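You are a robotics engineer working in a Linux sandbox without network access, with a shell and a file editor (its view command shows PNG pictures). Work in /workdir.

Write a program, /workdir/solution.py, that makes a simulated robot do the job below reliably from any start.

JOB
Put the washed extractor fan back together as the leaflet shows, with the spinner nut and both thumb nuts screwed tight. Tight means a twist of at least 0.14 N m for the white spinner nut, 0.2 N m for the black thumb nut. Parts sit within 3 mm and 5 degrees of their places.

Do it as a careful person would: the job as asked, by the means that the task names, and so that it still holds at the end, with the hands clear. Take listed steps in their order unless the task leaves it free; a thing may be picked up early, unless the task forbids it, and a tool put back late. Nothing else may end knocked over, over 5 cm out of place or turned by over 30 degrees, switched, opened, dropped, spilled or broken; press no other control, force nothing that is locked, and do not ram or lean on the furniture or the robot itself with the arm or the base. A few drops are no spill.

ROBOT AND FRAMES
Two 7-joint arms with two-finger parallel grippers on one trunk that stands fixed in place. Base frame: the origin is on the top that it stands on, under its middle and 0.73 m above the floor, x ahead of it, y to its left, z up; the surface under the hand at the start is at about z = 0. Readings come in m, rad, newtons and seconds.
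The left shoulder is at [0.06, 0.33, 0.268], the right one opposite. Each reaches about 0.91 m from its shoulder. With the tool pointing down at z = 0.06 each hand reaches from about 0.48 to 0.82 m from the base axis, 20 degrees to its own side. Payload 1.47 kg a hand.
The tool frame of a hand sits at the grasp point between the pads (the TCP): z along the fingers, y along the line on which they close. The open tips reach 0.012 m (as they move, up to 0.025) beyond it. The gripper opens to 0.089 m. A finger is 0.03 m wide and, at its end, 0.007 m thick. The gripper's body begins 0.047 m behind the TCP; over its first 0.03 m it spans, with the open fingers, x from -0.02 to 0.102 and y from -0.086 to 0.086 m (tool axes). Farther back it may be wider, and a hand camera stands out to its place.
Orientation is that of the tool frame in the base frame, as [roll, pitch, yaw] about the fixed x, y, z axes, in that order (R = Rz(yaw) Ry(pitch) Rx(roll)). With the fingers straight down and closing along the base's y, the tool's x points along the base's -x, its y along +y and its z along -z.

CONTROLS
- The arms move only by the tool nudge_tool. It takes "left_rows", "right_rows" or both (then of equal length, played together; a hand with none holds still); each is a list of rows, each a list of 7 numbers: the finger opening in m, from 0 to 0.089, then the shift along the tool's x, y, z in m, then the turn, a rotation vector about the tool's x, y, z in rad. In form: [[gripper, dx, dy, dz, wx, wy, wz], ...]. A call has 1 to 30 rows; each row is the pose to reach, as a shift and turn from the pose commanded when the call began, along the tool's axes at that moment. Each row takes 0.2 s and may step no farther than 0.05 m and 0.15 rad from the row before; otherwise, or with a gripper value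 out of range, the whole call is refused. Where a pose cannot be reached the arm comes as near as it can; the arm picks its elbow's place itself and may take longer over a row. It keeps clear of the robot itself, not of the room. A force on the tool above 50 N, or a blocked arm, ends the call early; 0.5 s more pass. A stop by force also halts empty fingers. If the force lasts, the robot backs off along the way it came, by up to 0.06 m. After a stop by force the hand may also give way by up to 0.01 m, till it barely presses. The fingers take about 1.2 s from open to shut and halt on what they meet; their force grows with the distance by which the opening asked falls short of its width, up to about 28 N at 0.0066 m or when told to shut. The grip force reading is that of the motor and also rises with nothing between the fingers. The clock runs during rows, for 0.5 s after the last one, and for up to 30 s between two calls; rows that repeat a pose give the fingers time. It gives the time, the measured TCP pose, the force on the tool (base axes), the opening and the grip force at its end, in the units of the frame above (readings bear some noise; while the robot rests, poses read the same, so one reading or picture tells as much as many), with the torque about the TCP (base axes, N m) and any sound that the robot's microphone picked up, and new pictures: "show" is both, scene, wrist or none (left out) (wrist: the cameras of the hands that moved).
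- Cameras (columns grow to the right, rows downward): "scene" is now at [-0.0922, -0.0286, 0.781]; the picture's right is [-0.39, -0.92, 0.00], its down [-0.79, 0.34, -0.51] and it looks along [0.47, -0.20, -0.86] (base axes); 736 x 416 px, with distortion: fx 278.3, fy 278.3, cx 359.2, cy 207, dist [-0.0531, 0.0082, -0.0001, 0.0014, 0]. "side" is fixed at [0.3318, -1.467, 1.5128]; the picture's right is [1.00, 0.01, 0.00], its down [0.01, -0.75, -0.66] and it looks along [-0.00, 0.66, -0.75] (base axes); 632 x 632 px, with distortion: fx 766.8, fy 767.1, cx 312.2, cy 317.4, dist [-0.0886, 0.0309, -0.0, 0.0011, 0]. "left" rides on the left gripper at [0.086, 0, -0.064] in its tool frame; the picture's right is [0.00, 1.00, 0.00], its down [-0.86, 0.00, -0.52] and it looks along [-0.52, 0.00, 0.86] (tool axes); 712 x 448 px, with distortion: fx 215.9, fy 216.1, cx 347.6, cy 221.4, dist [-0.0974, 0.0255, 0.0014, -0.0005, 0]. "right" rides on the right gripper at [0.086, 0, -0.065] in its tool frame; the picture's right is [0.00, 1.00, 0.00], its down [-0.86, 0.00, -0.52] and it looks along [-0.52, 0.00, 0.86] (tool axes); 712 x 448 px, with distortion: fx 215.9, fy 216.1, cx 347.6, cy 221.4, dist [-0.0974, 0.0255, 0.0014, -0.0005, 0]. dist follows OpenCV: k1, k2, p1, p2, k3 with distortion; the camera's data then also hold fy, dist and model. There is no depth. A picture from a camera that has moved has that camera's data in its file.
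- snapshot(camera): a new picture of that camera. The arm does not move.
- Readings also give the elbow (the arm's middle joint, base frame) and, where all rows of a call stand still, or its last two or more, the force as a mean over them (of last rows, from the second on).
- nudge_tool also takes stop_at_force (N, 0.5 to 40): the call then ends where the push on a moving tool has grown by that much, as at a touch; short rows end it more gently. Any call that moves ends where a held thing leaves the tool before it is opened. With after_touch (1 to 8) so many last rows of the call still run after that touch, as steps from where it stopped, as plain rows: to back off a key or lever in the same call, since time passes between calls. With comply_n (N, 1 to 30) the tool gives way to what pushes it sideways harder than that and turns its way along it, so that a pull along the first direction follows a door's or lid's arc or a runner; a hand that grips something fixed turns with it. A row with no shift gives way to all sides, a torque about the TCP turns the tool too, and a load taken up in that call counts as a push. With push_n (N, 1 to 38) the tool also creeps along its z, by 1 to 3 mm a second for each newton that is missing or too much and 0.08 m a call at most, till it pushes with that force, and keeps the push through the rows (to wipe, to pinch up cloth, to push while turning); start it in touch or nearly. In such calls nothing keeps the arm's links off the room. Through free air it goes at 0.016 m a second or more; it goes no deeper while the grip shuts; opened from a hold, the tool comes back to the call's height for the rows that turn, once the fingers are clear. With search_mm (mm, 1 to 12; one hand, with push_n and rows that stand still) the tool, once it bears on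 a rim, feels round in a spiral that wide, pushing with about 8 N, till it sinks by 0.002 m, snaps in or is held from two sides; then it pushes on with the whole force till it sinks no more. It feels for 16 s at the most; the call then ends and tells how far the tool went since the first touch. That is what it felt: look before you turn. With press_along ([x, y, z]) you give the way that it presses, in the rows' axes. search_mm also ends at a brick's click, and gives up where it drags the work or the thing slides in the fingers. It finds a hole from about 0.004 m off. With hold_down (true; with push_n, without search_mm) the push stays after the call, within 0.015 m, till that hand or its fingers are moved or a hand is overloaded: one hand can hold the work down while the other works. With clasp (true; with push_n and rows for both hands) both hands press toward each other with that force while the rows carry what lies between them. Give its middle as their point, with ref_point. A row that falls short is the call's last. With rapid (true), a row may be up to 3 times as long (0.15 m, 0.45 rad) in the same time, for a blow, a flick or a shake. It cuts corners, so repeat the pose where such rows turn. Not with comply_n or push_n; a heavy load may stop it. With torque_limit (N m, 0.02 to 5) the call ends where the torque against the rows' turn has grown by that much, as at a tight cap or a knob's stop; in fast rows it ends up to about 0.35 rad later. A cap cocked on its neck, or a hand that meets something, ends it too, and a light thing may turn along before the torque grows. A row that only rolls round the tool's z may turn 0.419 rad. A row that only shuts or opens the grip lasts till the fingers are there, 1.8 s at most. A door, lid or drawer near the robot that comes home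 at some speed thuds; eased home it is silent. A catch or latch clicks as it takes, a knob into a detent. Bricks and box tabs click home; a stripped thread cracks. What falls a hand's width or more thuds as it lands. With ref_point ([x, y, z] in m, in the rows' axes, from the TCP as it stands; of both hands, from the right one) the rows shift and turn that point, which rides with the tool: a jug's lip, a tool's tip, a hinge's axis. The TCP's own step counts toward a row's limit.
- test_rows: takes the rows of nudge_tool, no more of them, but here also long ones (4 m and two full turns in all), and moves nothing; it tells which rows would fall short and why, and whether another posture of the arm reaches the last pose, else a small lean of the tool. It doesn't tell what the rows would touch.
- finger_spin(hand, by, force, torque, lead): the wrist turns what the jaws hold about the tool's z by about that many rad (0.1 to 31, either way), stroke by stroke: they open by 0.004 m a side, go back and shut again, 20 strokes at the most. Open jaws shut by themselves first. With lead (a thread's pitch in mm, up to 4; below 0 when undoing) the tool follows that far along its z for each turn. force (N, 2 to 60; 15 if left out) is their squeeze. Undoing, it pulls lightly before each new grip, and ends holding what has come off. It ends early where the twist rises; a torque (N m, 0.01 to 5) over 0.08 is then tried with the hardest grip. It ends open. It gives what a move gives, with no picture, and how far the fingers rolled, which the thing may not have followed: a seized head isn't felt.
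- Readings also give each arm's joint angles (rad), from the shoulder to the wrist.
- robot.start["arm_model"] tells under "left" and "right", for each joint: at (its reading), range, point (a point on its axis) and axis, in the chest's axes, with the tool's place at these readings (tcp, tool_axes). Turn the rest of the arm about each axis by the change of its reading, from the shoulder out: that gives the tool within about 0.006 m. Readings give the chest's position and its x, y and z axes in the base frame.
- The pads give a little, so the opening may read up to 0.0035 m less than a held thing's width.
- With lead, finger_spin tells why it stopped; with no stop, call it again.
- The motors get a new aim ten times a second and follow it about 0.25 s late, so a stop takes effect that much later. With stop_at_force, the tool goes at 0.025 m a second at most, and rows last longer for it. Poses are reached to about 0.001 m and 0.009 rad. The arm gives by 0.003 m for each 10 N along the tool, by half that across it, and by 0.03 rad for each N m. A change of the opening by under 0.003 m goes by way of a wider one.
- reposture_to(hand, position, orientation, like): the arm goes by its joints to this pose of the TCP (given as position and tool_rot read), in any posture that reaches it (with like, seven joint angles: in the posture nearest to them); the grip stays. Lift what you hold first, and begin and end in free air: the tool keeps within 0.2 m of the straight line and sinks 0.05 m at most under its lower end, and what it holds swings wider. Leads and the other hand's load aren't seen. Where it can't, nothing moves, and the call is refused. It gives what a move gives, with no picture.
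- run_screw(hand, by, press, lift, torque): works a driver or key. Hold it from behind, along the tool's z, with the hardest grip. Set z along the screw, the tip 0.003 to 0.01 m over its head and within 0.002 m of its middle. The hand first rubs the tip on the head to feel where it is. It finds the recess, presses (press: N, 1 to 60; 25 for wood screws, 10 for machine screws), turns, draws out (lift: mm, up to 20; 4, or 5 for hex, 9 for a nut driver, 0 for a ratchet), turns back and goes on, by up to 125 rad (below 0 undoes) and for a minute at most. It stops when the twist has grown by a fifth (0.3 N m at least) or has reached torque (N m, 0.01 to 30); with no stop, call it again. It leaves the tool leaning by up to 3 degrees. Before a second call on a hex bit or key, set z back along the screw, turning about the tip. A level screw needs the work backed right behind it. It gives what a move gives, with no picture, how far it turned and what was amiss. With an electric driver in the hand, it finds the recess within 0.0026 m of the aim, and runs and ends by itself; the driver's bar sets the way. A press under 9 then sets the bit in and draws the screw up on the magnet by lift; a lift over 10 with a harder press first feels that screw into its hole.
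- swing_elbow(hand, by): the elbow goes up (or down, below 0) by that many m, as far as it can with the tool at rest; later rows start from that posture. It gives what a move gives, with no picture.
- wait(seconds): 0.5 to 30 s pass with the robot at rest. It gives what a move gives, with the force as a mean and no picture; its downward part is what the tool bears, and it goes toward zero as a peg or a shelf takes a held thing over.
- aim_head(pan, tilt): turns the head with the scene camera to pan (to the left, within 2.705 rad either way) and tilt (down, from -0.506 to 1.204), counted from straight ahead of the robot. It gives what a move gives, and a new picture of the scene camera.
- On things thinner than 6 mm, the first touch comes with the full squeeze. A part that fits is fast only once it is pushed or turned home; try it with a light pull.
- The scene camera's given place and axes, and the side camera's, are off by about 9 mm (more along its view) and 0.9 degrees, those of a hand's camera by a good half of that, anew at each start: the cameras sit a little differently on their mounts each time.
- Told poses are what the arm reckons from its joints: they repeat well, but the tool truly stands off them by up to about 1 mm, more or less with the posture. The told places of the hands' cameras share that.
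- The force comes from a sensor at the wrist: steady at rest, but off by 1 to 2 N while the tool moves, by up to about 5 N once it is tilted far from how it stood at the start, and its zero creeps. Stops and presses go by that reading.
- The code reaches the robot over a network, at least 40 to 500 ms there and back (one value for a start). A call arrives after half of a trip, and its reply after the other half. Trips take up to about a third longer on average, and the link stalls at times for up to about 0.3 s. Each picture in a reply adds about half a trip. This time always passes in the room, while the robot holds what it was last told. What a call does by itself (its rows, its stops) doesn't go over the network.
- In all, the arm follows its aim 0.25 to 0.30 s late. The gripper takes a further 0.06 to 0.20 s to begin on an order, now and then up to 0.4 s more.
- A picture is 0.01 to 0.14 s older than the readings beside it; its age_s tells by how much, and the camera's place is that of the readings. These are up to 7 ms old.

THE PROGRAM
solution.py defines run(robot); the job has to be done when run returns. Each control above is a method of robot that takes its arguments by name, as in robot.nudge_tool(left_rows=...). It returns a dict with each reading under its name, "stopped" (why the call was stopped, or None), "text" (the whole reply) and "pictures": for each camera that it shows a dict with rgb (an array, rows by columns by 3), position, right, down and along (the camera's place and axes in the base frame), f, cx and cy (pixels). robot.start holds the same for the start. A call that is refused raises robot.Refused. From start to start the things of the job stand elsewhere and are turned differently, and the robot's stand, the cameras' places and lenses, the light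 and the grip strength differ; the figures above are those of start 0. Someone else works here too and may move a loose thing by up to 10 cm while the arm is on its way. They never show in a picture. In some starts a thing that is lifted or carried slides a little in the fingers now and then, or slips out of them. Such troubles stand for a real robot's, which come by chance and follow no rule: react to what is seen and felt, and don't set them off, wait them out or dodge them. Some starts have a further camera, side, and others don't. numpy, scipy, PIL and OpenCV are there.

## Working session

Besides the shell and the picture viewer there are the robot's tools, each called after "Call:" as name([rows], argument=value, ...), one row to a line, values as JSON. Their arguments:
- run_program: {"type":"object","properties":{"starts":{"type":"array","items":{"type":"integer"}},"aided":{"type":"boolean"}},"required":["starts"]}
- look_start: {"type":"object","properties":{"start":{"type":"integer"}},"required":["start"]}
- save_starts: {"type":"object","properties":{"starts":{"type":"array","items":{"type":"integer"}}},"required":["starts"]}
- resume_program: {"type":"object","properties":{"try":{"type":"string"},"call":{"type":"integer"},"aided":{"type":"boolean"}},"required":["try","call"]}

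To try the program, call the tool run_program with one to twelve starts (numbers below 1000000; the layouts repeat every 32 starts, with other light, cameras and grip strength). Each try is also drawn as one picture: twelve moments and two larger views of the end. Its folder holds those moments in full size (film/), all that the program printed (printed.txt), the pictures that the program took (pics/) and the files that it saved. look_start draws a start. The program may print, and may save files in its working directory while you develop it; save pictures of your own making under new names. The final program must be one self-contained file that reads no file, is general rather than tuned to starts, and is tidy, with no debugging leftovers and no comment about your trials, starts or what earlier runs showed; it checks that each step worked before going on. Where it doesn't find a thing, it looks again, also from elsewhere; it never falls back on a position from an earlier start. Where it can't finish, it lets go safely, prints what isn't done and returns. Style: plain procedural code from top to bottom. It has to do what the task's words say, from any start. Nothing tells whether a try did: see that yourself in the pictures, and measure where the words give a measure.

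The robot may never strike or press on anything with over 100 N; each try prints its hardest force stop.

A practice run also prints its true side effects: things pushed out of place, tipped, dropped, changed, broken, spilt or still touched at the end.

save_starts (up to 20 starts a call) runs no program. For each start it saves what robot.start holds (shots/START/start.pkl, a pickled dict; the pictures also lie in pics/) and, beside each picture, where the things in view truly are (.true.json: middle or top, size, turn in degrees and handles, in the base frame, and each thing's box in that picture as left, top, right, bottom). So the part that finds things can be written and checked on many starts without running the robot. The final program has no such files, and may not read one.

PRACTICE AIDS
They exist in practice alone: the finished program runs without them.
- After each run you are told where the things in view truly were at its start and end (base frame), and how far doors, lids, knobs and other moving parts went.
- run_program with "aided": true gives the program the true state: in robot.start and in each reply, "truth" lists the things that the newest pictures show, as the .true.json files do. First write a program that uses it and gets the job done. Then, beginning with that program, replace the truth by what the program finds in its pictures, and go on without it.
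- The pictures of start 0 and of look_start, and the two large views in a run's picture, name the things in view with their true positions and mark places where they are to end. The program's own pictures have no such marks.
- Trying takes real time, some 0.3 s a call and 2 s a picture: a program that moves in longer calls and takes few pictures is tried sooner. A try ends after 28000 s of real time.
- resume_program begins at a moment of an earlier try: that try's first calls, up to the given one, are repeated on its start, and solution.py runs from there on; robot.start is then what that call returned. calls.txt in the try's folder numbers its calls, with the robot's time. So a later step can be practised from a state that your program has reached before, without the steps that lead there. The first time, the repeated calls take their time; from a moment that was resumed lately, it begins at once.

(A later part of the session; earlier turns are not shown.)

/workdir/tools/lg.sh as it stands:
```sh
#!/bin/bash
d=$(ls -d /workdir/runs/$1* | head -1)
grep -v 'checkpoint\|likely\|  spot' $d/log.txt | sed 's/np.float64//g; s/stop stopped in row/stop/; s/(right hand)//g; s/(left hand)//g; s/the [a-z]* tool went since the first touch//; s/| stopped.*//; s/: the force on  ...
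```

Call:
run_program(starts=[3,1,19,12], aided=true)

```text
start 3: the program ran to its end; ended at 326 s after 213 calls; force stops 0; side effects: none; picture: runs/027_start3/film.png
truly, at the start (base frame, m): extractor fan frame middle [0.307, -0.2, 0.057], turned -90.0 degrees; black shaft collar middle [0.403, -0.37, 0.01], turned -90.0 degrees; blue propeller middle [0.266, -0.415, 0.017], turned -90.0 degrees; orange oil trap middle [0.404, -0.585, 0.019], turned -111.0 degrees; white front panel middle [0.308, 0.054, 0.015], turned -90.0 degrees; cream louvre slat middle [0.202, -0.59, 0.014], turned -90.0 degrees; cream louvre slat middle [0.224, -0.59, 0.014], turned -90.0 degrees; cream louvre slat middle [0.246, -0.59, 0.014], turned -90.0 degrees; cream louvre slat middle [0.268, -0.59, 0.014], turned -90.0 degrees; cream louvre slat middle [0.29, -0.59, 0.014], turned -90.0 degrees; cream louvre slat middle [0.312, -0.59, 0.014], turned -90.0 degrees; cream louvre slat middle [0.334, -0.59, 0.014], turned -90.0 degrees; silver clamp bar middle [0.308, 0.259, 0.02], turned -90.0 degrees; silver clamp bar middle [0.308, 0.203, 0.02], turned -90.0 degrees; white spinner nut middle [0.403, -0.425, 0.014], turned -90.0 degrees; black thumb nut middle [0.498, -0.537, 0.008], turned 79.0 degrees
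truly, at the end (base frame, m): extractor fan frame middle [0.308, -0.2, 0.057], turned -90.0 degrees; black shaft collar middle [0.329, -0.2, 0.034], turned 0.0 degrees; blue propeller middle [0.312, -0.174, 0.056], turned -13.0 degrees; orange oil trap middle [0.404, -0.585, 0.019], turned -111.0 degrees; white front panel middle [0.308, 0.054, 0.015], turned -90.0 degrees; cream louvre slat middle [0.202, -0.59, 0.014], turned -90.0 degrees; cream louvre slat middle [0.224, -0.59, 0.014], turned -90.0 degrees; cream louvre slat middle [0.246, -0.59, 0.014], turned -90.0 degrees; cream louvre slat middle [0.268, -0.59, 0.014], turned -90.0 degrees; cream louvre slat middle [0.29, -0.59, 0.014], turned -90.0 degrees; cream louvre slat middle [0.312, -0.59, 0.014], turned -90.0 degrees; cream louvre slat middle [0.334, -0.59, 0.014], turned -90.0 degrees; silver clamp bar middle [0.308, 0.259, 0.02], turned -90.0 degrees; silver clamp bar middle [0.308, 0.203, 0.02], turned -90.0 degrees; white spinner nut middle [0.403, -0.425, 0.014], turned -90.0 degrees; black thumb nut middle [0.498, -0.537, 0.008], turned 79.0 degrees
the propeller slipped out of the fingers; trying again
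the propeller is not to be found; trying again
the propeller is not to be found; trying again
the propeller is not to be found; trying again
the propeller is not to be found; trying again
Not done: the propeller is not in place

start 1: the program crashed; ended at 123 s after 73 calls; force stops 0; side effects: xf collar is still touched; picture: runs/027_start1/film.png
truly, at the start (base frame, m): extractor fan frame middle [0.357, 0.05, 0.057], turned -90.0 degrees; black shaft collar middle [0.191, -0.243, 0.006], turned -161.0 degrees; blue propeller middle [0.316, -0.165, 0.017], turned -90.0 degrees; orange oil trap middle [0.44, -0.394, 0.019], turned 16.0 degrees; white front panel middle [0.358, 0.304, 0.015], turned -90.0 degrees; cream louvre slat middle [0.252, -0.34, 0.014], turned -90.0 degrees; cream louvre slat middle [0.274, -0.34, 0.014], turned -90.0 degrees; cream louvre slat middle [0.296, -0.34, 0.014], turned -90.0 degrees; cream louvre slat middle [0.318, -0.34, 0.014], turned -90.0 degrees; cream louvre slat middle [0.34, -0.34, 0.014], turned -90.0 degrees; cream louvre slat middle [0.362, -0.34, 0.014], turned -90.0 degrees; cream louvre slat middle [0.384, -0.34, 0.014], turned -90.0 degrees; silver clamp bar middle [0.358, 0.509, 0.02], turned -90.0 degrees; silver clamp bar middle [0.358, 0.453, 0.02], turned -90.0 degrees; white spinner nut middle [0.182, -0.045, 0.01], turned 73.0 degrees; black thumb nut middle [0.563, -0.32, 0.008], turned -122.0 degrees
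truly, at the end (base frame, m): extractor fan frame middle [0.357, 0.05, 0.057], turned -90.0 degrees; black shaft collar middle [0.147, -0.156, 0.15], turned -168.0 degrees; blue propeller middle [0.316, -0.165, 0.017], turned -90.0 degrees; orange oil trap middle [0.44, -0.394, 0.019], turned 16.0 degrees; white front panel middle [0.358, 0.304, 0.015], turned -90.0 degrees; cream louvre slat middle [0.252, -0.34, 0.014], turned -90.0 degrees; cream louvre slat middle [0.274, -0.34, 0.014], turned -90.0 degrees; cream louvre slat middle [0.296, -0.34, 0.014], turned -90.0 degrees; cream louvre slat middle [0.318, -0.34, 0.014], turned -90.0 degrees; cream louvre slat middle [0.34, -0.34, 0.014], turned -90.0 degrees; cream louvre slat middle [0.362, -0.34, 0.014], turned -90.0 degrees; cream louvre slat middle [0.384, -0.34, 0.014], turned -90.0 degrees; silver clamp bar middle [0.358, 0.509, 0.02], turned -90.0 degrees; silver clamp bar middle [0.358, 0.453, 0.02], turned -90.0 degrees; white spinner nut middle [0.182, -0.045, 0.01], turned 73.0 degrees; black thumb nut middle [0.563, -0.32, 0.008], turned -122.0 degrees
a finger came down on something beside the collar; trying again
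a finger came down on something beside the collar; trying again
no hold is within reach; trying again
Traceback (most recent call last):
ValueError: not enough values to unpack (expected 2, got 0)

During handling of the above exception, another exception occurred:

Traceback (most recent call last):
  File "solution.py", line 1132, in run
    assemble(robot, RESUME[1] if RESUME else 0)
    ~~~~~~~~^^^^^^^^^^^^^^^^^^^^^^^^^^^^^^^^^^^
  File "solution.py", line 1100, in assemble
    if step(1): install(robot, "collar", upright(0, 0, MOTOR_TOP))
                ~~~~~~~^^^^^^^^^^^^^^^^^^^^^^^^^^^^^^^^^^^^^^^^^^^
  File "solution.py", line 1010, in install
    held = bring_over(robot, part, held, seat)
  File "solution.py", line 908, in bring_over
    go(robot, part.hand, FAN.pose @ aside @ seat @ np.linalg.inv(held))
                                                   ~~~~~~~~~~~~~^^^^^^
numpy.linalg.LinAlgError: 0-dimensional array given. Array must be at least two-dimensional

start 19: the program ran to its end; ended at 728 s after 216 calls; force stops 0; side effects: xf panel is still touched; picture: runs/027_start19/film.png
truly, at the start (base frame, m): extractor fan frame middle [0.307, 0.1, 0.057], turned -90.0 degrees; black shaft collar middle [0.398, -0.049, 0.01], turned 53.0 degrees; blue propeller middle [0.266, -0.115, 0.017], turned -90.0 degrees; orange oil trap middle [0.391, -0.284, 0.019], turned 131.0 degrees; white front panel middle [0.308, 0.354, 0.015], turned -90.0 degrees; cream louvre slat middle [0.202, -0.29, 0.014], turned -90.0 degrees; cream louvre slat middle [0.224, -0.29, 0.014], turned -90.0 degrees; cream louvre slat middle [0.246, -0.29, 0.014], turned -90.0 degrees; cream louvre slat middle [0.268, -0.29, 0.014], turned -90.0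 degrees; cream louvre slat middle [0.29, -0.29, 0.014], turned -90.0 degrees; cream louvre slat middle [0.312, -0.29, 0.014], turned -90.0 degrees; cream louvre slat middle [0.334, -0.29, 0.014], turned -90.0 degrees; silver clamp bar middle [0.308, 0.559, 0.02], turned -90.0 degrees; silver clamp bar middle [0.308, 0.503, 0.02], turned -90.0 degrees; white spinner nut middle [0.52, -0.334, 0.01], turned -63.0 degrees; black thumb nut middle [0.084, -0.222, 0.008], turned -121.0 degrees
truly, at the end (base frame, m): extractor fan frame middle [0.308, 0.1, 0.057], turned -90.0 degrees; blue propeller middle [0.332, 0.101, 0.053], turned -73.0 degrees; orange oil trap middle [0.196, 0.099, 0.059], turned -90.0 degrees; white front panel middle [0.322, 0.1, 0.154], turned 90.0 degrees; cream louvre slat middle [0.202, -0.29, 0.014], turned -90.0 degrees; cream louvre slat middle [0.224, -0.29, 0.014], turned -90.0 degrees; cream louvre slat middle [0.246, -0.29, 0.014], turned -90.0 degrees; cream louvre slat middle [0.268, -0.29, 0.014], turned -90.0 degrees; cream louvre slat middle [0.29, -0.29, 0.014], turned -90.0 degrees; cream louvre slat middle [0.312, -0.29, 0.014], turned -90.0 degrees; cream louvre slat middle [0.334, -0.29, 0.014], turned -90.0 degrees; silver clamp bar middle [0.308, 0.559, 0.02], turned -90.0 degrees; silver clamp bar middle [0.308, 0.503, 0.02], turned -90.0 degrees; white spinner nut middle [0.329, 0.1, 0.077], turned 18.0 degrees; black thumb nut middle [0.084, -0.222, 0.008], turned -121.0 degrees; black thumb nut middle [0.485, -0.224, 0.008], turned -103.0 degrees
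the oil trap is no longer where it was; trying again
the panel does not go into its place; trying again
the panel does not go into its place; trying again
the panel does not go into its place; trying again
the panel does not go into its place; trying again
the panel does not go into its place; trying again
Not done: the panel is not in place

start 12: the program ran to its end; ended at 1341 s after 457 calls; force stops 0; side effects: none; picture: runs/027_start12/film.png
truly, at the start (base frame, m): extractor fan frame middle [0.307, -0.2, 0.057], turned -90.0 degrees; black shaft collar middle [0.114, -0.248, 0.006], turned -130.0 degrees; blue propeller middle [0.266, -0.415, 0.017], turned -90.0 degrees; orange oil trap middle [0.065, -0.527, 0.015], turned 75.0 degrees; white front panel middle [0.308, 0.054, 0.015], turned -90.0 degrees; cream louvre slat middle [0.202, -0.59, 0.014], turned -90.0 degrees; cream louvre slat middle [0.224, -0.59, 0.014], turned -90.0 degrees; cream louvre slat middle [0.246, -0.59, 0.014], turned -90.0 degrees; cream louvre slat middle [0.268, -0.59, 0.014], turned -90.0 degrees; cream louvre slat middle [0.29, -0.59, 0.014], turned -90.0 degrees; cream louvre slat middle [0.312, -0.59, 0.014], turned -90.0 degrees; cream louvre slat middle [0.334, -0.59, 0.014], turned -90.0 degrees; silver clamp bar middle [0.308, 0.259, 0.02], turned -90.0 degrees; silver clamp bar middle [0.308, 0.203, 0.02], turned -90.0 degrees; white spinner nut middle [0.407, -0.614, 0.014], turned -59.0 degrees; black thumb nut middle [0.367, -0.492, 0.012], turned 16.0 degrees
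truly, at the end (base frame, m): extractor fan frame middle [0.307, -0.2, 0.057], turned -90.0 degrees; black shaft collar middle [0.329, -0.2, 0.034], turned -157.0 degrees; blue propeller middle [0.329, -0.198, 0.053], turned -17.0 degrees; orange oil trap middle [0.195, -0.201, 0.059], turned -89.0 degrees; white front panel middle [0.328, -0.201, 0.095], turned -89.0 degrees; cream louvre slat middle [0.262, -0.201, 0.099], turned -89.0 degrees; cream louvre slat middle [0.306, -0.201, 0.099], turned -89.0 degrees; cream louvre slat middle [0.284, -0.201, 0.099], turned -89.0 degrees; cream louvre slat middle [0.394, -0.2, 0.099], turned -89.0 degrees; cream louvre slat middle [0.372, -0.201, 0.099], turned -89.0 degrees; cream louvre slat middle [0.328, -0.201, 0.099], turned -89.0 degrees; cream louvre slat middle [0.35, -0.201, 0.099], turned -89.0 degrees; silver clamp bar middle [0.329, -0.298, 0.105], turned -89.0 degrees; silver clamp bar middle [0.327, -0.104, 0.105], turned -89.0 degrees; white spinner nut middle [0.328, -0.2, 0.077], turned 143.0 degrees; black thumb nut middle [0.328, -0.298, 0.11], turned 151.0 degrees
the fingers did not close on the collar; trying again
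the oil trap is not to be found; trying again
a finger came down on something beside the slat; trying again
```

```bash
cd /workdir && for r in runs/027_*; do echo $r; ls -l --time-style=full-iso $r | awk '{print $7, $9}' | cut -c1-8,19- | sort | tr '\n' ';'; echo; done; nproc; free -g | head -2; uptime
```

```text
runs/027_start1
 ;00:00:00 calls.txt;00:00:00 film.png;17:21:18 solution.py;17:21:20 ck_0.pkl;17:22:44 ck_1.pkl;17:24:40 calls_full.txt;17:24:40 log.txt;17:24:40 pics;17:24:40 printed.txt;17:24:40 views.pkl;17:25:02 film;
runs/027_start12
 ;00:00:00 calls.txt;00:00:00 film.png;17:21:19 solution.py;17:21:21 ck_0.pkl;17:22:38 ck_1.pkl;17:24:51 ck_2.pkl;17:25:32 ck_3.pkl;17:31:43 ck_4.pkl;17:35:14 ck_5.pkl;17:36:13 ck_6.pkl;17:37:27 ck_7.pkl;17:38:40 ck_8.pkl;17:39:51 ck_9.pkl;17:41:16 ck_10.pkl;17:42:22 ck_11.pkl;17:43:03 printed.txt;17:44:28 ck_12.pkl;17:45:48 ck_13.pkl;17:47:29 ck_14.pkl;17:47:35 ck_15.pkl;17:48:35 ck_16.pkl;17:49:30 ck_17.pkl;17:49:39 ck_18.pkl;17:59:13 ck_19.pkl;18:08:22 ck_20.pkl;18:08:22 log.txt;18:08:22 pics;18:08:22 views.pkl;18:08:27 calls_full.txt;18:09:45 film;
runs/027_start19
 ;00:00:00 calls.txt;00:00:00 film.png;17:21:15 solution.py;17:21:17 ck_0.pkl;17:22:48 ck_1.pkl;17:24:18 ck_2.pkl;17:25:23 ck_3.pkl;17:31:18 ck_4.pkl;17:32:44 ck_5.pkl;17:33:46 ck_6.pkl;17:47:19 calls_full.txt;17:47:19 log.txt;17:47:19 pics;17:47:19 printed.txt;17:47:19 views.pkl;17:48:19 film;
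runs/027_start3
 ;00:00:00 calls.txt;00:00:00 film.png;17:21:15 solution.py;17:21:17 ck_0.pkl;17:22:35 ck_1.pkl;17:23:31 ck_2.pkl;17:30:10 calls_full.txt;17:30:10 log.txt;17:30:10 pics;17:30:10 printed.txt;17:30:10 views.pkl;17:30:38 film;
2
               total        used        free      shared  buff/cache   available
Mem:               3           0           3           0           0           3
 18:10:54 up  5:40,  0 users,  load average: 0.33, 0.11, 0.07
```

```bash
cd /workdir && tools/lg.sh 027_start12 210
```

```text
[46 c29 v12] frame right [328.5 -199.8 0. 0.1] [1.7 -1. 13.9 -0. 0.8 0.4]
[46 c29 v12] INSTALL collar 0
[55 c34 v13] choice 0.66 [114. -247.3 2. 105.5] [17.3 0. -30.7 0. -30.1 -0.] of 7
[64 c37 v14] hover [112.6 -248.6 -0.8 105.5] 0.72 truth [([114,-248],[0,12],-40.0,0)]
[69 c40 v14] shut [108.5 -230. 32.2 105.6] F[0.1 0.8 5.5] gap 0.0
[74 c43 v15] TROUBLE the fingers did not close on the collar [87.4 -150.7 175.2 105.6] F[0.9 -0.6 -0.8] gap 36.0 [([112,-255],[0,12],-38.0,0)]
[74 c43 v15] INSTALL collar 1
[81 c46 v16] choice 0.69 [112.2 -253.8 2. 89.4] [12.3 0. -30.7 0. -30.1 -0.] of 4
[88 c49 v17] hover [111.2 -255.1 -0.5 89.4] 0.67 truth [([112,-255],[0,12],-38.0,0)]
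[93 c52 v17] shut [111.8 -242.1 31.5 89.4] F[1. 0.4 2.] gap 22.8
[94 c55 v17] choice 0.05 [82.8 -89. 0. 84.6] [12.5 0. -31.5 -0. -30.1 -0.] of 1344
[103 c57 v17] set down [83.3 -88.7 0.8 84.5] [84.4 -76.3 32.3 84.4] F[1. -0.6 0.] gap 22.3 stop 7 force
[112 c62 v18] choice 0.03 [82.2 -89.7 2. 30.9] [0. 0. -27.5 0. 0. 0.] of 457
[116 c64 v19] hover [81.7 -89.7 -0. 30.9] 0.69 truth [([83,-90],[0,12],-35.0,0)]
[122 c67 v19] shut [81.3 -89.5 27.4 30.9] F[0.1 -0.2 0.] gap 22.1
[126 c70 v20] in hand [-0.2 -0.2 0. -0. -0. -0.] 0.54 free [-4.5 -0.2 3.5 -0. -0.6 -0.] 0.77 nominal [329.6 -200.1 90.7 0.2] truth [([330,-200],[91,103],-67.0,0)] gap 0.0221
[126 c70 v20] track [328.3 -199.9 0. 0.1] 0.9 192 truth [([307,-200],[0,114],0.0,0)]
[132 c73 v20] lowered -0.5 [328.1 -199.6 54.9 0.2] F[0. -0.2 0.5] gap 22.1 stop 12 force
[135 c76 v21] track [328.1 -200. 0. 0.] 0.85 192 truth [([308,-200],[0,114],0.0,0)]
[135 c76 v21] check [-2.1 0.3 -5. 0. 0. 0.] 0.58 truth [([330,-200],[28,40],-67.0,0)]
[135 c76 v21] INSTALL propeller 0
[143 c79 v22] choice 0.59 [262.4 -414.6 0.3 -75.] [0. 0. -38.5 0. 0. 0.] of 125
[147 c81 v23] hover [262.3 -415.3 4. -75.] 0.71 truth [([266,-415],[4,30],0.0,0)]
[152 c84 v23] shut [262.4 -415.5 43. -74.9] F[-0.3 -0.2 0.3] gap 38.4
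[157 c87 v24] in hand [-1.2 0.4 -0. 0. -0. 0.] 0.6 free [-3.3 0.2 1.7 0. -1. -0.] 0.72 nominal [328.7 -199.9 91.1 -0.] truth [([329,-198],[90,117],75.0,0)] gap 0.0384
[157 c87 v24] track [328. -199.8 0. 0.] 0.83 192 truth [([308,-200],[0,114],0.0,0)]
[162 c89 v24] lowered -0.3 [329.8 -199.2 78.7 -0.1] F[-0.5 -0.3 0.5] gap 38.4 stop 10 force
[164 c92 v25] track [328.4 -200.1 0. 0.1] 0.91 192 truth [([308,-200],[0,114],0.0,0)]
[164 c92 v25] check [0.1 0.4 -1. 0. 0. -0.] 0.54 truth [([330,-197],[40,66],73.0,0)]
[164 c92 v25] INSTALL spinner nut 0
[172 c95 v26] choice 0.03 [405.7 -615.1 5.9 -165.] [0. 0. -28.5 0. 0. 0.] of 594
[176 c97 v27] hover [406. -614.7 3.2 -165.] 0.63 truth [([407,-614],[4,24],31.0,0)]
[181 c100 v27] shut [405.9 -615.3 32.8 -164.8] F[0. 0. 0.3] gap 31.6
[190 c104 v28] in hand [-2.3 -0.8 -0. 0. 0. 0.] 0.56 free [-3. -0.9 0.9 0. -4.8 -0.] 0.63 nominal [329.4 -200.3 91.1 45.9] truth [([328,-202],[91,111],242.0,0)] gap 0.0316
[190 c104 v28] track [328.3 -199.7 0. 0.] 0.87 192 truth [([308,-200],[0,114],0.0,0)]
[194 c107 v28] lowered 9.9 [330.5 -198.5 104.7 45.8] F[-0.6 -0.2 0.2] gap 30.7 stop 4 force
[196 c108 v28] pushed 7.8 [330.9 -198.3 102.6 45.8] F[-2.5 -1.5 5.4] gap 30.7
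[200 c109 v28] turned [329.6 -198.6 73.5 -68.8] [329.5 -201.2 102.3 -68.8] F[2.5 4.7 2.8] gap 30.7
[201 c110 v28] pulled [329.7 -198.6 73.5 -69.1] [329.5 -201.2 102.3 -69.1] F[1.8 4.5 -0.5] gap 30.7 stop 1 force
[272 c114 v28] spun {'by': 31.0,'lead': 1.25} [329.6 -199.9 102.9 -179.6] F[0. -0.2 0.] gap 47.3 fingers rolled: 17.628 | strokes: 7
[335 c115 v28] spun {'by': 27.143360527015822,'lead': 1.25} [329.3 -200.1 101.2 -179.7] F[-0.3 -0.2 0.2] gap 47.3 fingers rolled: 15.708 | strokes: 6
[361 c116 v28] spun {'by': 18.59822850925155,'lead': 1.25} [329.3 -200.3 100. -94.9] F[-0.1 -0.1 0.] gap 46.8 stop the twist at the wrist rose to the torque asked for fingers rolled: 2.321 | strokes: 3 
[374 c117 v28] spun {'by': 6.0,'lead': 0.01} [329.1 -200.3 99.9 -102.3] F[-0.3 0.2 0.1] gap 46.8 stop the twist at the wrist rose to the torque asked for fingers rolled: 0.017 | strokes: 2 
[375 c119 v29] track [328.2 -200.1 0. 0.1] 0.92 192 truth [([308,-200],[0,114],0.0,0)]
[375 c119 v29] check [0.3 -0.3 0.5 0. 0. -0.] 0.46 truth [([329,-200],[66,87],233.0,0)]
[375 c119 v29] INSTALL oil trap 0
[454 c169 v53] TROUBLE the oil trap is not to be found [134.3 -561.3 175.1 -171.9] F[0.1 -0.2 0.3] gap 88.8 [([65,-527],[0,30],165.0,0)]
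[454 c169 v53] INSTALL oil trap 1
[458 c172 v54] choice 0.01 [64.4 -527.2 -1.1 -105.1] [18. -12.7 -40.5 0. 0. 0.] of 1
[462 c174 v55] hover [64.8 -527. -0.6 -105.2] 0.62 truth [([65,-527],[0,30],165.0,0)]
[467 c177 v55] shut [72.2 -547.9 40.4 -105.1] F[0.1 -0.2 0.3] gap 2.9
[476 c181 v56] in hand [2.5 -1.5 -0. 0. 1.1 -0.] 0.46 free [3.4 -1.7 -0.6 0. 1.8 -0.] 0.5 nominal [195. -201.1 70.3 90.] truth [([195,-202],[70,100],0.0,0)] gap 0.0029
[476 c181 v56] track [327.9 -199.4 0. 0.1] 0.84 192 truth [([308,-200],[0,114],0.0,0)]
[480 c184 v56] lowered 11.5 [184.2 -184.1 96. 90.] F[0. 0. 0.2] gap 2.9 stop 4 force
[482 c185 v56] pushed 11.0 [184.4 -183.3 95.4 90.] F[-0.8 0. 2.5] gap 2.9
[490 c186 v56] searched 1.3 [182.6 -180.2 85.8 91.2] F[0.2 0. 1.1] gap 2.9 stop 3 : it sank and bears again,or i : [-0.0019,0.0029,-0.0095] 
[493 c189 v57] track [327.9 -199.6 0. 0.] 0.77 192 truth [([308,-200],[0,114],0.0,0)]
[493 c189 v57] check [-0.6 0.2 0.2 0. 0.2 0.7] 0.65 truth [([196,-200],[44,74],1.0,0)]
[527 c211 v67] frame left [329.6 -201.1 0. -0.1] [1.7 -1.9 -5.8 -0. -0.6 -0.5]
[527 c211 v67] INSTALL panel 0
[537 c214 v68] choice 0.38 [308.8 53.2 4.8 -0.1] [0. -97. -30.5 0. 0. 0.] of 1
[541 c216 v69] hover [308.7 53.1 4.5 -0.2] 0.77 truth [([308,54],[4,27],0.0,0)]
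[546 c219 v69] shut [309.2 150.3 34.9 -0.2] F[-0.5 0.1 0.7] gap 34.0
[551 c222 v70] in hand [0.1 0.3 -0. -0.4 -0.2 0.] 0.74 free [0. 0.4 -0.1 -0.3 -0.2 0.] 0.76 nominal [329.9 -260.9 144.9 -0.] truth [([330,-260],[145,169],0.0,0)] gap 0.034
[551 c222 v70] track [329.4 -200.7 0. -0.2] 0.98 60 truth [([308,-200],[0,114],0.0,0)]
[556 c224 v70] lowered 0.2 [330.7 -103.4 114.8 -0.2] F[0. 0. 0.6] gap 34.0 stop 8 force
[558 c227 v71] check [0.6 -0.4 0.3 -0. 0.2 -0.] 0.85 truth [([330,-200],[84,107],0.0,0)]
[566 c229 v71] INSTALL slat 0
[577 c232 v72] choice 0.01 [267.6 -590.4 2.2 -89.9] [0. 0. -27.5 0. 0. 0.] of 2
[581 c234 v73] hover [267.2 -590. 4.4 -90.] 0.91 truth [([268,-590],[4,23],0.0,0)]
[586 c237 v73] shut [266.9 -590.2 31.1 -90.] F[0.2 0. 0.5] gap 4.0
[591 c240 v74] in hand [-0.1 0.7 0. -0. 0. 0.1] 0.46 free [0.2 1.2 -6. 0. -1. -0.3] 0.58 nominal [394.5 -200.5 112. -90.] truth [([394,-201],[112,131],0.0,0)] gap 0.004
[591 c240 v74] track [328.5 -199.9 0. 0.4] 0.53 123 truth [([308,-200],[0,114],0.0,0)]
[595 c243 v74] lowered 7.7 [395.4 -199.7 123.8 -89.5] F[-0.2 0. 0.4] gap 4.0 stop 4 force
[597 c244 v74] pushed 0.3 [395.2 -199.6 116.4 -89.5] F[-0.3 0. 0.] gap 4.0
[601 c247 v75] track [328.8 -200.1 0. 0.5] 0.56 124 truth [([308,-200],[0,114],0.0,0)]
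[601 c247 v75] check [0.3 -0.7 -1.3 -0. -0.2 0.1] 0.81 truth [([395,-200],[89,108],1.0,0)]
[601 c247 v75] INSTALL slat 0
[613 c250 v76] choice 0.01 [289.2 -590.4 1.9 -90.] [0. 0. -27.5 0. 0. 0.] of 2
[617 c252 v77] hover [288.8 -590.3 3.8 -90.1] 0.87 truth [([290,-590],[4,23],0.0,0)]
[623 c255 v77] shut [289. -591.1 31. -90.1] F[0. 0. 0.2] gap 4.0
[628 c258 v78] in hand [0. 0.4 0. -0. -0. 0.1] 0.69 free [-0.4 0.8 -4.2 0. -1.6 -0.2] 0.86 nominal [371.7 -199.4 111.7 -89.4] truth [([371,-200],[112,131],1.0,0)] gap 0.004
[628 c258 v78] track [328.4 -199.8 0. 0.4] 0.49 153 truth [([308,-200],[0,114],0.0,0)]
[633 c261 v78] lowered -0.1 [373. -200.9 115.9 -89.4] F[-0.2 0. 0.9] gap 4.0 stop 4 force
[636 c264 v79] track [328.7 -200. 0. 0.6] 0.59 152 truth [([308,-200],[0,114],0.0,0)]
[636 c264 v79] check [0.5 -1.4 -1.6 -0. 0.1 -0.] 0.93 truth [([373,-200],[89,108],1.0,0)]
[636 c264 v79] INSTALL slat 0
[648 c267 v80] choice 0.0 [333. -590.5 2.2 -90.] [0. 0. -27.5 0. 0. 0.] of 2
[653 c269 v81] hover [332.6 -590.2 4.6 -90.1] 0.83 truth [([333,-590],[4,23],0.0,0)]
[658 c272 v81] shut [332.4 -589.9 31.9 -90.1] F[0.4 0.1 0.4] gap 4.0
[663 c275 v82] in hand [-0.2 1.5 -0. 0. -0. -0.2] 0.77 free [-0.7 1.6 -4.5 -0. -1.2 -0.3] 0.9 nominal [350.9 -199.8 112.4 -89.7] truth [([350,-200],[112,132],0.0,0)] gap 0.004
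[663 c275 v82] track [328.5 -200.3 0. 0.4] 0.51 182 truth [([308,-200],[0,114],0.0,0)]
[666 c277 v82] lowered 7.8 [352.6 -200. 124.7 -89.7] F[-0.4 0.1 0.6] gap 4.0 stop 4 force
[668 c278 v82] pushed 7.5 [352.4 -199.8 124.4 -89.7] F[-1.9 -0.4 3.1] gap 4.0
[671 c279 v82] searched -0.1 [351.6 -200.3 116.8 -89.2] F[-0.4 0.1 1.] gap 4.0 stop 3 : it sank and bears again,or i : [-0.0008,-0.0005,-0.0073] 
[674 c282 v83] track [328.1 -200.2 0. 0.8] 0.6 182 truth [([308,-200],[0,114],0.0,0)]
[674 c282 v83] check [0.6 0.1 -1.1 -0. -0.4 0.1] 0.86 truth [([351,-201],[89,108],1.0,0)]
[674 c282 v83] INSTALL slat 0
[684 c285 v84] choice 0.0 [310.2 -590.4 2.1 -90.] [0. 0. -27.5 0. 0. 0.] of 2
[688 c287 v85] hover [309.5 -590.1 6.3 -90.1] 0.83 truth [([311,-590],[4,23],0.0,0)]
[693 c290 v85] shut [309.8 -590.5 31.1 -90.1] F[-0.1 0.2 0.5] gap 4.0
[698 c293 v86] in hand [-0.2 0.8 0. 0. 0. 0.] 0.73 free [-0.4 1.2 -4.1 0. -1.8 -0.3] 0.86 nominal [328.8 -199.1 110.8 -89.3] truth [([328,-199],[110,130],1.0,0)] gap 0.004
[698 c293 v86] track [328.4 -200.5 0. 0.7] 0.55 205 truth [([308,-200],[0,114],0.0,0)]
[704 c297 v86] lowered 0.6 [329.9 -200.5 116.7 -89.3] F[-0.5 -0.2 1.1] gap 4.0 stop 4 force
[707 c300 v87] track [328.2 -200. 0. 0.8] 0.42 208 truth [([308,-200],[0,114],0.0,0)]
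[707 c300 v87] check [-0.1 0.1 -0.5 0. 3.2 -1.9] 0.93 truth [([329,-200],[89,108],1.0,0)]
[707 c300 v87] INSTALL slat 0
[718 c303 v88] choice 0.01 [244. -590.3 2.5 -90.1] [0. 0. -27.5 0. 0. 0.] of 2
[723 c305 v89] hover [243.3 -589.7 7.3 -90.1] 0.87 truth [([244,-590],[4,23],0.0,0)]
[728 c309 v90] TROUBLE a finger came down on something beside the slat [242.9 -589.4 174.8 -90.1] F[-0.2 0.3 0.1] gap 10.3 [([200,-590],[4,23],0.0,0),([222,-591],[4,23],0.0,0),([244,-590],[4,23],0.0,0),([395,-1
[728 c309 v90] INSTALL slat 1
[740 c312 v91] choice 0.31 [221.6 -590.9 1.8 -89.9] [0. 0. -27.5 0. 0. 0.] of 2
[744 c314 v92] hover [221.7 -591.2 1.3 -90.] 0.95 truth [([222,-591],[4,23],0.0,0)]
[750 c317 v92] shut [222.1 -591.4 28.6 -89.8] F[-0.3 0.2 0.2] gap 4.0
[755 c320 v93] in hand [-0.7 1.3 -0. -0. 0. -0.1] 0.54 free [-0.7 1.6 -8.8 -0. -1.9 -0.1] 0.73 nominal [306.7 -199.9 114.2 -89.3] truth [([306,-200],[118,137],1.0,0)] gap 0.004
[755 c320 v93] track [328. -200.2 0. 0.7] 0.5 242 truth [([308,-200],[0,114],0.0,0)]
[760 c324 v93] lowered -2.1 [307.4 -200.5 115.5 -89.4] F[-0.2 -0.1 0.2] gap 4.0
[763 c327 v94] track [328.5 -200. 0. 0.7] 0.61 242 truth [([308,-200],[0,114],0.0,0)]
[763 c327 v94] check [0. -0.8 -1.1 -0. -0.4 0.1] 0.91 truth [([307,-200],[89,108],1.0,0)]
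[763 c327 v94] INSTALL slat 0
[774 c330 v95] choice 0.61 [243.8 -590.3 2.3 -90.1] [0. 0. -27.5 0. 0. 0.] of 2
[779 c332 v96] hover [243.5 -589.8 4.7 -90.1] 0.89 truth [([244,-590],[4,23],0.0,0)]
[784 c335 v96] shut [243.1 -589.3 31.1 -90.2] F[0.1 0. 0.6] gap 4.0
[789 c338 v97] in hand [-0.1 0.5 -0. -0. -0. 0.4] 0.54 free [0.2 0.9 -3.5 0. -0. 0.1] 0.62 nominal [283.6 -200.5 111.6 -89.4] truth [([283,-201],[111,131],1.0,0)] gap 0.004
[789 c338 v97] track [328.4 -199.8 0. 0.7] 0.57 272 truth [([308,-200],[0,114],0.0,0)]
[792 c340 v97] lowered 7.4 [285.3 -199.7 123.5 -88.9] F[0.2 0.1 0.3] gap 4.0 stop 4 force
[794 c341 v97] pushed -0.0 [285.6 -199.9 116.1 -89.] F[0. -0.3 1.5] gap 4.0
[797 c344 v98] track [328.5 -200. 0. 0.7] 0.56 272 truth [([308,-200],[0,114],0.0,0)]
[797 c344 v98] check [0.1 -1.1 -1.5 0. 0.3 0.1] 0.89 truth [([285,-201],[89,108],1.0,0)]
[797 c344 v98] INSTALL slat 0
[812 c349 v100] choice 0.01 [199.6 -590.4 2.5 -90.] [0. 0. -27.5 0. 0. 0.] of 2
[817 c351 v101] hover [199.2 -589.8 4.7 -90.1] 0.87 truth [([200,-590],[4,23],0.0,0)]
[822 c354 v101] shut [199.4 -590. 31.5 -90.1] F[-0.2 0.1 0.5] gap 4.0
[828 c357 v102] in hand [-0.3 1.6 0. -0. 0. -0.9] 0.69 free [1.9 1.6 -9.4 -0.1 -11.9 -0.8] 0.78 nominal [262.3 -201.3 112.8 -89.1] truth [([262,-201],[112,131],1.0,0)] gap 0.004
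[828 c357 v102] track [328.6 -200. 0. 0.6] 0.62 301 truth [([308,-200],[0,114],0.0,0)]
[831 c360 v102] lowered 8.3 [264.3 -201.5 124.8 -90.2] F[-0.3 -0.2 0.6] gap 4.0 stop 4 force
[833 c361 v102] pushed 7.2 [265. -200.9 123.7 -90.2] F[-1.9 -1.1 4.4] gap 4.0
[838 c362 v102] searched -0.7 [263. -199. 115.8 -89.4] F[-0.2 0.1 0.6] gap 4.0 stop 3 : it sank and bears again,or i : [-0.0021,0.0017,-0.0079] 
[841 c365 v103] track [328.1 -199.5 0. 0.6] 0.69 297 truth [([308,-200],[0,114],0.0,0)]
[841 c365 v103] check [-0.2 -0.5 -1.5 -0. 0.2 0.] 0.67 truth [([263,-200],[89,108],1.0,0)]
[846 c366 v103] INSTALL clamp bar 0
[854 c369 v104] choice 0.01 [308.7 258.4 11.9 -0.1] [-47. 0. -31. 0. 0. 0.] of 1
[859 c371 v105] hover [309. 258.2 11.1 -0.2] 0.91 truth [([308,259],[12,28],0.0,0)]
[864 c374 v105] shut [262. 258.1 43. -0.1] F[0. -0.2 0.6] gap 13.9
[871 c377 v106] in hand [0. 0.5 -0. -0.1 -0.7 -0.] 0.83 free [-0.1 0.5 0.2 -0.2 -0.7 -0.] 0.85 nominal [327.6 -252.8 139.4 0.6] truth [([328,-252],[139,155],1.0,0)] gap 0.0139
[871 c377 v106] track [329.4 -201.4 0. 0.4] 0.73 249 truth [([308,-200],[0,114],0.0,0)]
[877 c381 v106] lowered -0.1 [283.3 -299.3 129. 0.2] F[0.1 0.1 1.3] gap 13.9 stop 6 force
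[880 c384 v107] track [329.6 -201.8 0. 0.5] 0.68 294 truth [([308,-200],[0,114],0.0,0)]
[880 c384 v107] check [0.2 -0.4 -0.2 -1.5 0. -0.2] 0.62 truth [([330,-299],[98,114],0.0,0)]
[880 c384 v107] INSTALL clamp bar 0
[888 c387 v108] choice 0.01 [308.9 202.4 12.4 -0.2] [-47. 0. -31. 0. 0. 0.] of 2
[893 c389 v109] hover [308.9 202. 11.3 -0.3] 0.9 truth [([308,203],[12,28],0.0,0)]
[898 c392 v109] shut [262.5 201.9 42.7 -0.2] F[-0.2 0.2 0.8] gap 13.9
[904 c395 v110] in hand [0.2 0.9 -0. -0. -0.8 0.] 0.76 free [0.1 0.9 0.2 -0.1 -0.7 0.] 0.8 nominal [328.1 -148.8 139. 0.3] truth [([328,-149],[139,155],0.0,0)] gap 0.0139
[904 c395 v110] track [329.4 -201.7 0. 0.2] 0.77 291 truth [([308,-200],[0,114],0.0,0)]
[909 c398 v110] lowered -0.5 [282.6 -103.8 128.3 0.2] F[0.1 0.5 1.4] gap 13.9 stop 5 force
[912 c401 v111] track [329.3 -201.7 0. 0.3] 0.7 340 truth [([308,-200],[0,114],0.0,0)]
[912 c401 v111] check [0.6 -0.2 -0.7 0. 0.2 -0.1] 0.72 truth [([329,-103],[98,114],0.0,0)]
[920 c403 v111] INSTALL thumb nut 0
[926 c406 v112] choice 0.11 [365.2 -492.4 2. -120.] [0. 0. -31.5 0. 0. 0.] of 551
[930 c408 v113] hover [364.8 -492.5 3.8 -120.] 0.67 truth [([365,-492],[4,19],106.0,0)]
[936 c411 v113] shut [364.5 -491.9 35. -119.8] F[-0.3 -0.1 0.5] gap 26.8
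[944 c415 v114] in hand [-0.7 -1.9 -0. -0. -0. -0.] 0.6 free [-11.6 -1.7 8. -0. -1.1 -0.] 0.53 nominal [330.4 -299.6 128.2 46.2] truth [([329,-300],[127,143],-88.0,1)] gap 0.0268
[944 c415 v114] track [328.6 -200.2 0. 0.4] 0.7 418 truth [([308,-200],[0,114],0.0,0)]
[947 c417 v114] lowered 10.9 [331. -299.6 144.9 46.1] F[-0.4 0. 1.] gap 26.8 stop 4 force
[949 c418 v114] pushed 10.9 [331.4 -299.5 144.9 46.1] F[-1.7 -0.5 4.7] gap 26.8
[953 c419 v114] searched 5.4 [329.4 -297.8 139.4 46.1] F[-0.3 0.5 1.1] gap 26.8 stop 3 : it sank and bears again,or i : [-0.0021,0.0019,-0.0054] 
[957 c420 v114] turned [331.1 -297.6 108.2 -68.7] [329.3 -298.3 139.2 -68.7] F[4.8 -2.6 0.4] gap 26.8
[958 c421 v114] pulled [330.5 -297.5 108.2 -68.6] [328.8 -298.3 139.2 -68.6] F[0.3 -0.2 0.7] gap 26.8 stop 1 force
[1024 c425 v114] spun {'by': 31.0,'lead': 1.0} [329.2 -298.7 138.2 171.] F[-0.3 -0.1 0.3] gap 40.8 fingers rolled: 17.802 | strokes: 7
[1091 c426 v114] spun {'by': 23.24778563656487,'lead': 1.0} [329. -298.2 135.5 170.5] F[-0.3 -0.1 0.4] gap 61.2 fingers rolled: 15.708 | strokes: 6
[1116 c427 v114] spun {'by': 6.283185307180115,'lead': 1.0} [328.7 -298.1 134.4 -137.8] F[-0.3 0.1 0.4] gap 38.4 stop the twist at the wrist rose to the torque asked for fingers rolled: 2.566 | strokes: 3 
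[1128 c428 v114] spun {'by': 6.0,'lead': 0.01} [328.8 -298.1 134.2 -141.5] F[-0.2 0.1 0.2] gap 38.4 stop the twist at the wrist rose to the torque asked for fingers rolled: 0.017 | strokes: 2 
[1130 c430 v115] track [328. -200.3 0. 0.3] 0.64 411 truth [([307,-200],[0,114],0.0,0)]
[1130 c430 v115] check [5.5 -0.9 -7.8 0. 0. 0.] 0.56 truth [([328,-298],[102,117],240.0,0)]
[1130 c430 v115] INSTALL thumb nut 0
[1135 c433 v116] choice 0.06 [366.9 -412.8 2. -75.1] [0. 0. -31.5 0. 0. 0.] of 368
[1138 c435 v117] hover [366.8 -413.1 3.7 -75.1] 0.67 truth [([328,-298],[102,117],240.0,0)]
[1144 c438 v117] shut [366.4 -412.6 35.6 -75.1] F[-0.2 -0.1 0.4] gap 25.2
[1151 c442 v118] in hand [-0.8 -1. -0. -0. 0. 0.] 0.59 free [-7.7 -0.9 5.5 -0. -6.9 -0.] 0.57 nominal [327.6 -102.3 128. 46.2] truth [([328,-298],[102,117],240.0,0)] gap 0.0252
[1151 c442 v118] track [328.1 -200.9 0. 0.3] 0.65 447 truth [([307,-200],[0,114],0.0,0)]
[1154 c444 v118] lowered 10.6 [328.7 -103.4 145.2 46.2] F[0.1 1.3 0.5] gap 25.2 stop 4 force
[1155 c445 v118] pushed 7.0 [328.5 -102.7 141.6 46.2] F[1.6 3.3 0.6] gap 24.8
[1159 c446 v118] turned [329.5 -100.8 108. -68.3] [328.2 -101.3 139.6 -68.3] F[4.4 5.7 1.8] gap 24.8
[1160 c447 v118] pulled [328.7 -101.1 108.2 -68.2] [327.6 -101.6 139.8 -68.2] F[-2. 0.9 1.8] gap 24.8 stop 1 force
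[1227 c451 v118] spun {'by': 31.0,'lead': 1.0} [328.3 -102. 139.7 -158.6] F[-0.1 0. 0.2] gap 38.4 fingers rolled: 17.279 | strokes: 7
[1289 c452 v118] spun {'by': 31.0,'lead': 1.0} [328.4 -102. 138.2 -159.1] F[-0.2 -0.1 0.2] gap 38.4 fingers rolled: 15.708 | strokes: 6
[1322 c453 v118] spun {'by': 23.2477856365647,'lead': 1.0} [327.7 -102.3 138.1 6.5] F[-0.3 0.3 0.1] gap 38.4 stop the twist at the wrist rose to the torque asked for fingers rolled: 3.176 | strokes: 4 
[1334 c454 v118] spun {'by': 6.0,'lead': 0.01} [327.7 -102.2 137.9 4.6] F[-0.2 -0.1 0.2] gap 38.4 stop the twist at the wrist rose to the torque asked for fingers rolled: 0.017 | strokes: 2 
[1336 c456 v119] track [327.4 -201. 0. 0.8] 0.58 459 truth [([307,-200],[0,114],0.0,0)]
[1336 c456 v119] check [0.2 1. -2.9 0. 0. 0.] 0.58 truth [([328,-298],[102,117],241.0,0)]
the fingers did not close on the collar; trying again
the oil trap is not to be found; trying again
a finger came down on something beside the slat; trying again
```

```bash
cd /workdir && tools/lg.sh 027_start3 230 | head -24; echo; grep -n -B3 -A3 "left the tool" runs/027_start3/calls_full.txt | cut -c1-220 | head -30; echo; tools/lg.sh 027_start1/ 230 2>/dev/null | head -30; grep -v checkpoint runs/027_start1/log.txt | cut -c1-220
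```

```text
[44 c29 v12] frame right [329.6 -199.3 0. -0.2] [-1. 1.9 2.4 -0.1 -0.4 0.1]
[44 c29 v12] INSTALL collar 0
[55 c33 v13] choice 0.05 [403.4 -369.2 2. -90.] [0. 0. -27.5 0. 0. 0.] of 262
[58 c35 v14] hover [404.1 -369.5 3.8 -90.] 0.81 truth [([403,-370],[4,16],0.0,0)]
[64 c38 v14] shut [404.1 -369.6 31.7 -90.] F[0. -0.1 0.2] gap 24.1
[69 c41 v15] in hand [0.9 -0.5 0. -0. 0. 0.] 0.67 free [-3.2 -0.4 3.7 -0. -0.6 0.] 0.9 nominal [329.3 -199. 90.4 -0.2] truth [([329,-199],[90,102],90.0,0)] gap 0.0241
[69 c41 v15] track [329.5 -199.3 0. -0.1] 0.9 192 truth [([307,-200],[0,114],0.0,0)]
[74 c43 v15] lowered 0.2 [328.8 -200.1 55.9 -0.2] F[0.2 -0.1 0.5] gap 24.1 stop 12 force
[77 c46 v16] track [329.5 -199.1 0. -0.2] 0.93 192 truth [([308,-200],[0,114],0.0,0)]
[77 c46 v16] check [-1.3 -0.3 -2.1 0. 0. -0.] 0.56 truth [([329,-200],[28,40],90.0,0)]
[77 c46 v16] INSTALL propeller 0
[84 c49 v17] choice 0.61 [263.9 -413.7 0.8 -60.] [0. 0. -38.5 0. 0. 0.] of 126
[88 c51 v18] hover [264.1 -414.4 4.1 -60.] 0.83 truth [([266,-415],[4,30],0.0,0)]
[93 c54 v18] shut [264.3 -414.1 43.1 -60.] F[0.5 -0.9 2.4] gap 38.5
[98 c57 v19] in hand [0.8 -1.1 -0. 0. -0. 0.] 0.71 free [0. -1.1 0.6 0. 0. -0.] 0.71 nominal [329.9 -198.8 91.2 -0.2] truth [([331,-197],[91,117],61.0,0)] gap 0.0385
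[98 c57 v19] track [329.6 -199.1 0. -0.2] 0.83 192 truth [([308,-200],[0,114],0.0,0)]
[101 c59 v19] lowered 25.4 [329.2 -200.2 104.5 -0.2] F[-1.2 0.4 -0.9] gap 36.7 stop 6 force
[102 c61 v20] TROUBLE the propeller slipped out of the fingers [328.6 -200.5 175.6 -0.2] F[0. -0.1 -0.7] gap 36.7 [([331,-198],[134,165],67.0,2)]
[102 c61 v20] INSTALL propeller 1
[159 c99 v38] TROUBLE the propeller is not to be found [123.9 45.3 269.9 -9.9] F[0.1 0. -0.2] gap 88.6 [([312,-174],[-15,127],77.0,37)]
[159 c99 v38] INSTALL propeller 2
[214 c137 v56] TROUBLE the propeller is not to be found [125.3 44.1 269.5 -9.5] F[0. -0.2 -0.3] gap 88.6 [([312,-174],[-15,127],77.0,37)]
[214 c137 v56] INSTALL propeller 3
[270 c175 v74] TROUBLE the propeller is not to be found [124.9 44.4 270.5 -9.8] F[0. -0.3 -0.1] gap 88.6 [([312,-174],[-15,127],77.0,37)]


[53 c30 v12] frame right [379.3  49.    0.   -0.1] [  5.5   1.9 -11.9   0.1  -0.   -0.1]
[53 c30 v12] INSTALL collar 0
[53 c30 v12] likely collar [(np.float64(1.24), [192.0, -244.2]), (np.float64(1.04), [562.8, -322.8]), (np.float64(0.88), [440.9, -264.5]), (np.float64(0.66), [240.3, 19.1])]
[62 c32 v13]   spot collar 0.76 [ 192.  -244.3    2.    -1.5] 0.94 0.39
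[62 c32 v13]   spot collar 0.4 [ 297.5 -187.6    2.    -0. ] 0.22 0.19
[62 c32 v13]   spot collar 0.31 [ 297.5 -143.7    2.     0.4] 0.14 0.17
[62 c37 v13]   choice 0.35 [ 192.  -244.3    2.    -1.5] [  7.2   0.  -29.8   0.  -17.2  -0. ] of 207
[68 c39 v14]   hover [ 190.9 -244.2   -0.6   -1.5] 0.81 truth [([191, -243], [0, 12], -71.0, 0)]
[74 c43 v15] TROUBLE a finger came down on something beside the collar [ 243.5 -245.2  175.    -1.3] F[-0.9 -0.4 -0.3] M[ 0.06 -0.11 -0.02] gap 36.5 grip 0.1 stop None [([191, -243], [0, 12], -71.0, 0)]
[74 c43 v15] INSTALL collar 1
[74 c43 v15] likely collar [(np.float64(1.24), [192.0, -244.2]), (np.float64(1.04), [562.8, -322.8]), (np.float64(0.88), [440.9, -264.5]), (np.float64(0.66), [240.3, 19.1])]
[79 c45 v16]   spot collar 0.74 [ 192.3 -244.1    2.     4.5] 0.94 0.5
[79 c45 v16]   spot collar 0.38 [ 298.1 -188.2    2.    -0. ] 0.25 0.17
[79 c45 v16]   spot collar 0.33 [ 120.7 -285.5    2.     0.1] 0.17 0.17
[79 c45 v16]   spot collar 0.32 [ 270.7 -223.2    2.    -4.2] 0.17 0.25
[79 c52 v16]   choice 0.51 [ 192.3 -244.1    2.    64.5] [  7.2   0.  -29.8   0.  -17.2  -0. ] of 209
[88 c55 v17]   hover [ 191.5 -244.1   -0.2   64.5] 0.75 truth [([191, -243], [0, 12], -71.0, 0)]
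[94 c59 v18] TROUBLE a finger came down on something beside the collar [ 214.1 -197.1  174.8   64.4] F[ 0.2 -1.1 -0.6] M[ 0.14  0.04 -0.03] gap 36.1 grip 0.0 stop None [([191, -243], [0, 12], -71.0, 0)]
[94 c59 v18] INSTALL collar 2
[94 c59 v18] likely collar [(np.float64(1.24), [192.0, -244.2]), (np.float64(1.04), [562.8, -322.8]), (np.float64(0.88), [440.9, -264.5]), (np.float64(0.66), [240.3, 19.1])]
[101 c61 v19]   spot collar 0.7 [ 192.4 -244.3    2.    -2.8] 0.86 0.5
[101 c61 v19]   spot collar 0.38 [ 298.5 -188.     2.     0. ] 0.28 0.31
[101 c61 v19]   spot collar 0.32 [ 205.3 -240.3    2.     1.7] 0.22 0.19
[101 c61 v19]   spot collar 0.31 [ 112.9 -278.5    2.    -0.1] 0.14 0.11
[101 c61 v19]   spot collar 0.31 [ 122.7 -293.4    2.    -0.1] 0.11 0.11
[101 c61 v19]   spot collar 0.3 [ 286.1 -160.1    2.    -2.5] 0.25 0.22
[101 c64 v19]   choice 0.56 [ 192.4 -244.3    2.   117.2] [ 13.8   0.  -30.7   0.  -34.4  -0. ] of 208
[112 c67 v20]   hover [ 191.5 -244.5   -0.4  117.2] 0.75 truth [([191, -243], [0, 12], -71.0, 0)]
[117 c70 v20]   shut [ 185.5 -231.8   31.1  117.2] F[ 1.6 -1.2  0.7] M[ 0.13  0.18 -0.07] gap 22.4 grip 27.9 stop None
[123 c73 v21] TROUBLE no hold is within reach [ 140.5 -143.5  175.1  117.2] F[ 1.6 -1.3 -0.8] M[ 0.12  0.18 -0.07] gap 22.4 grip 27.7 stop None [([147, -156], [144, 156], -78.0, 1)]
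[123 c73 v21] INSTALL collar 3
```

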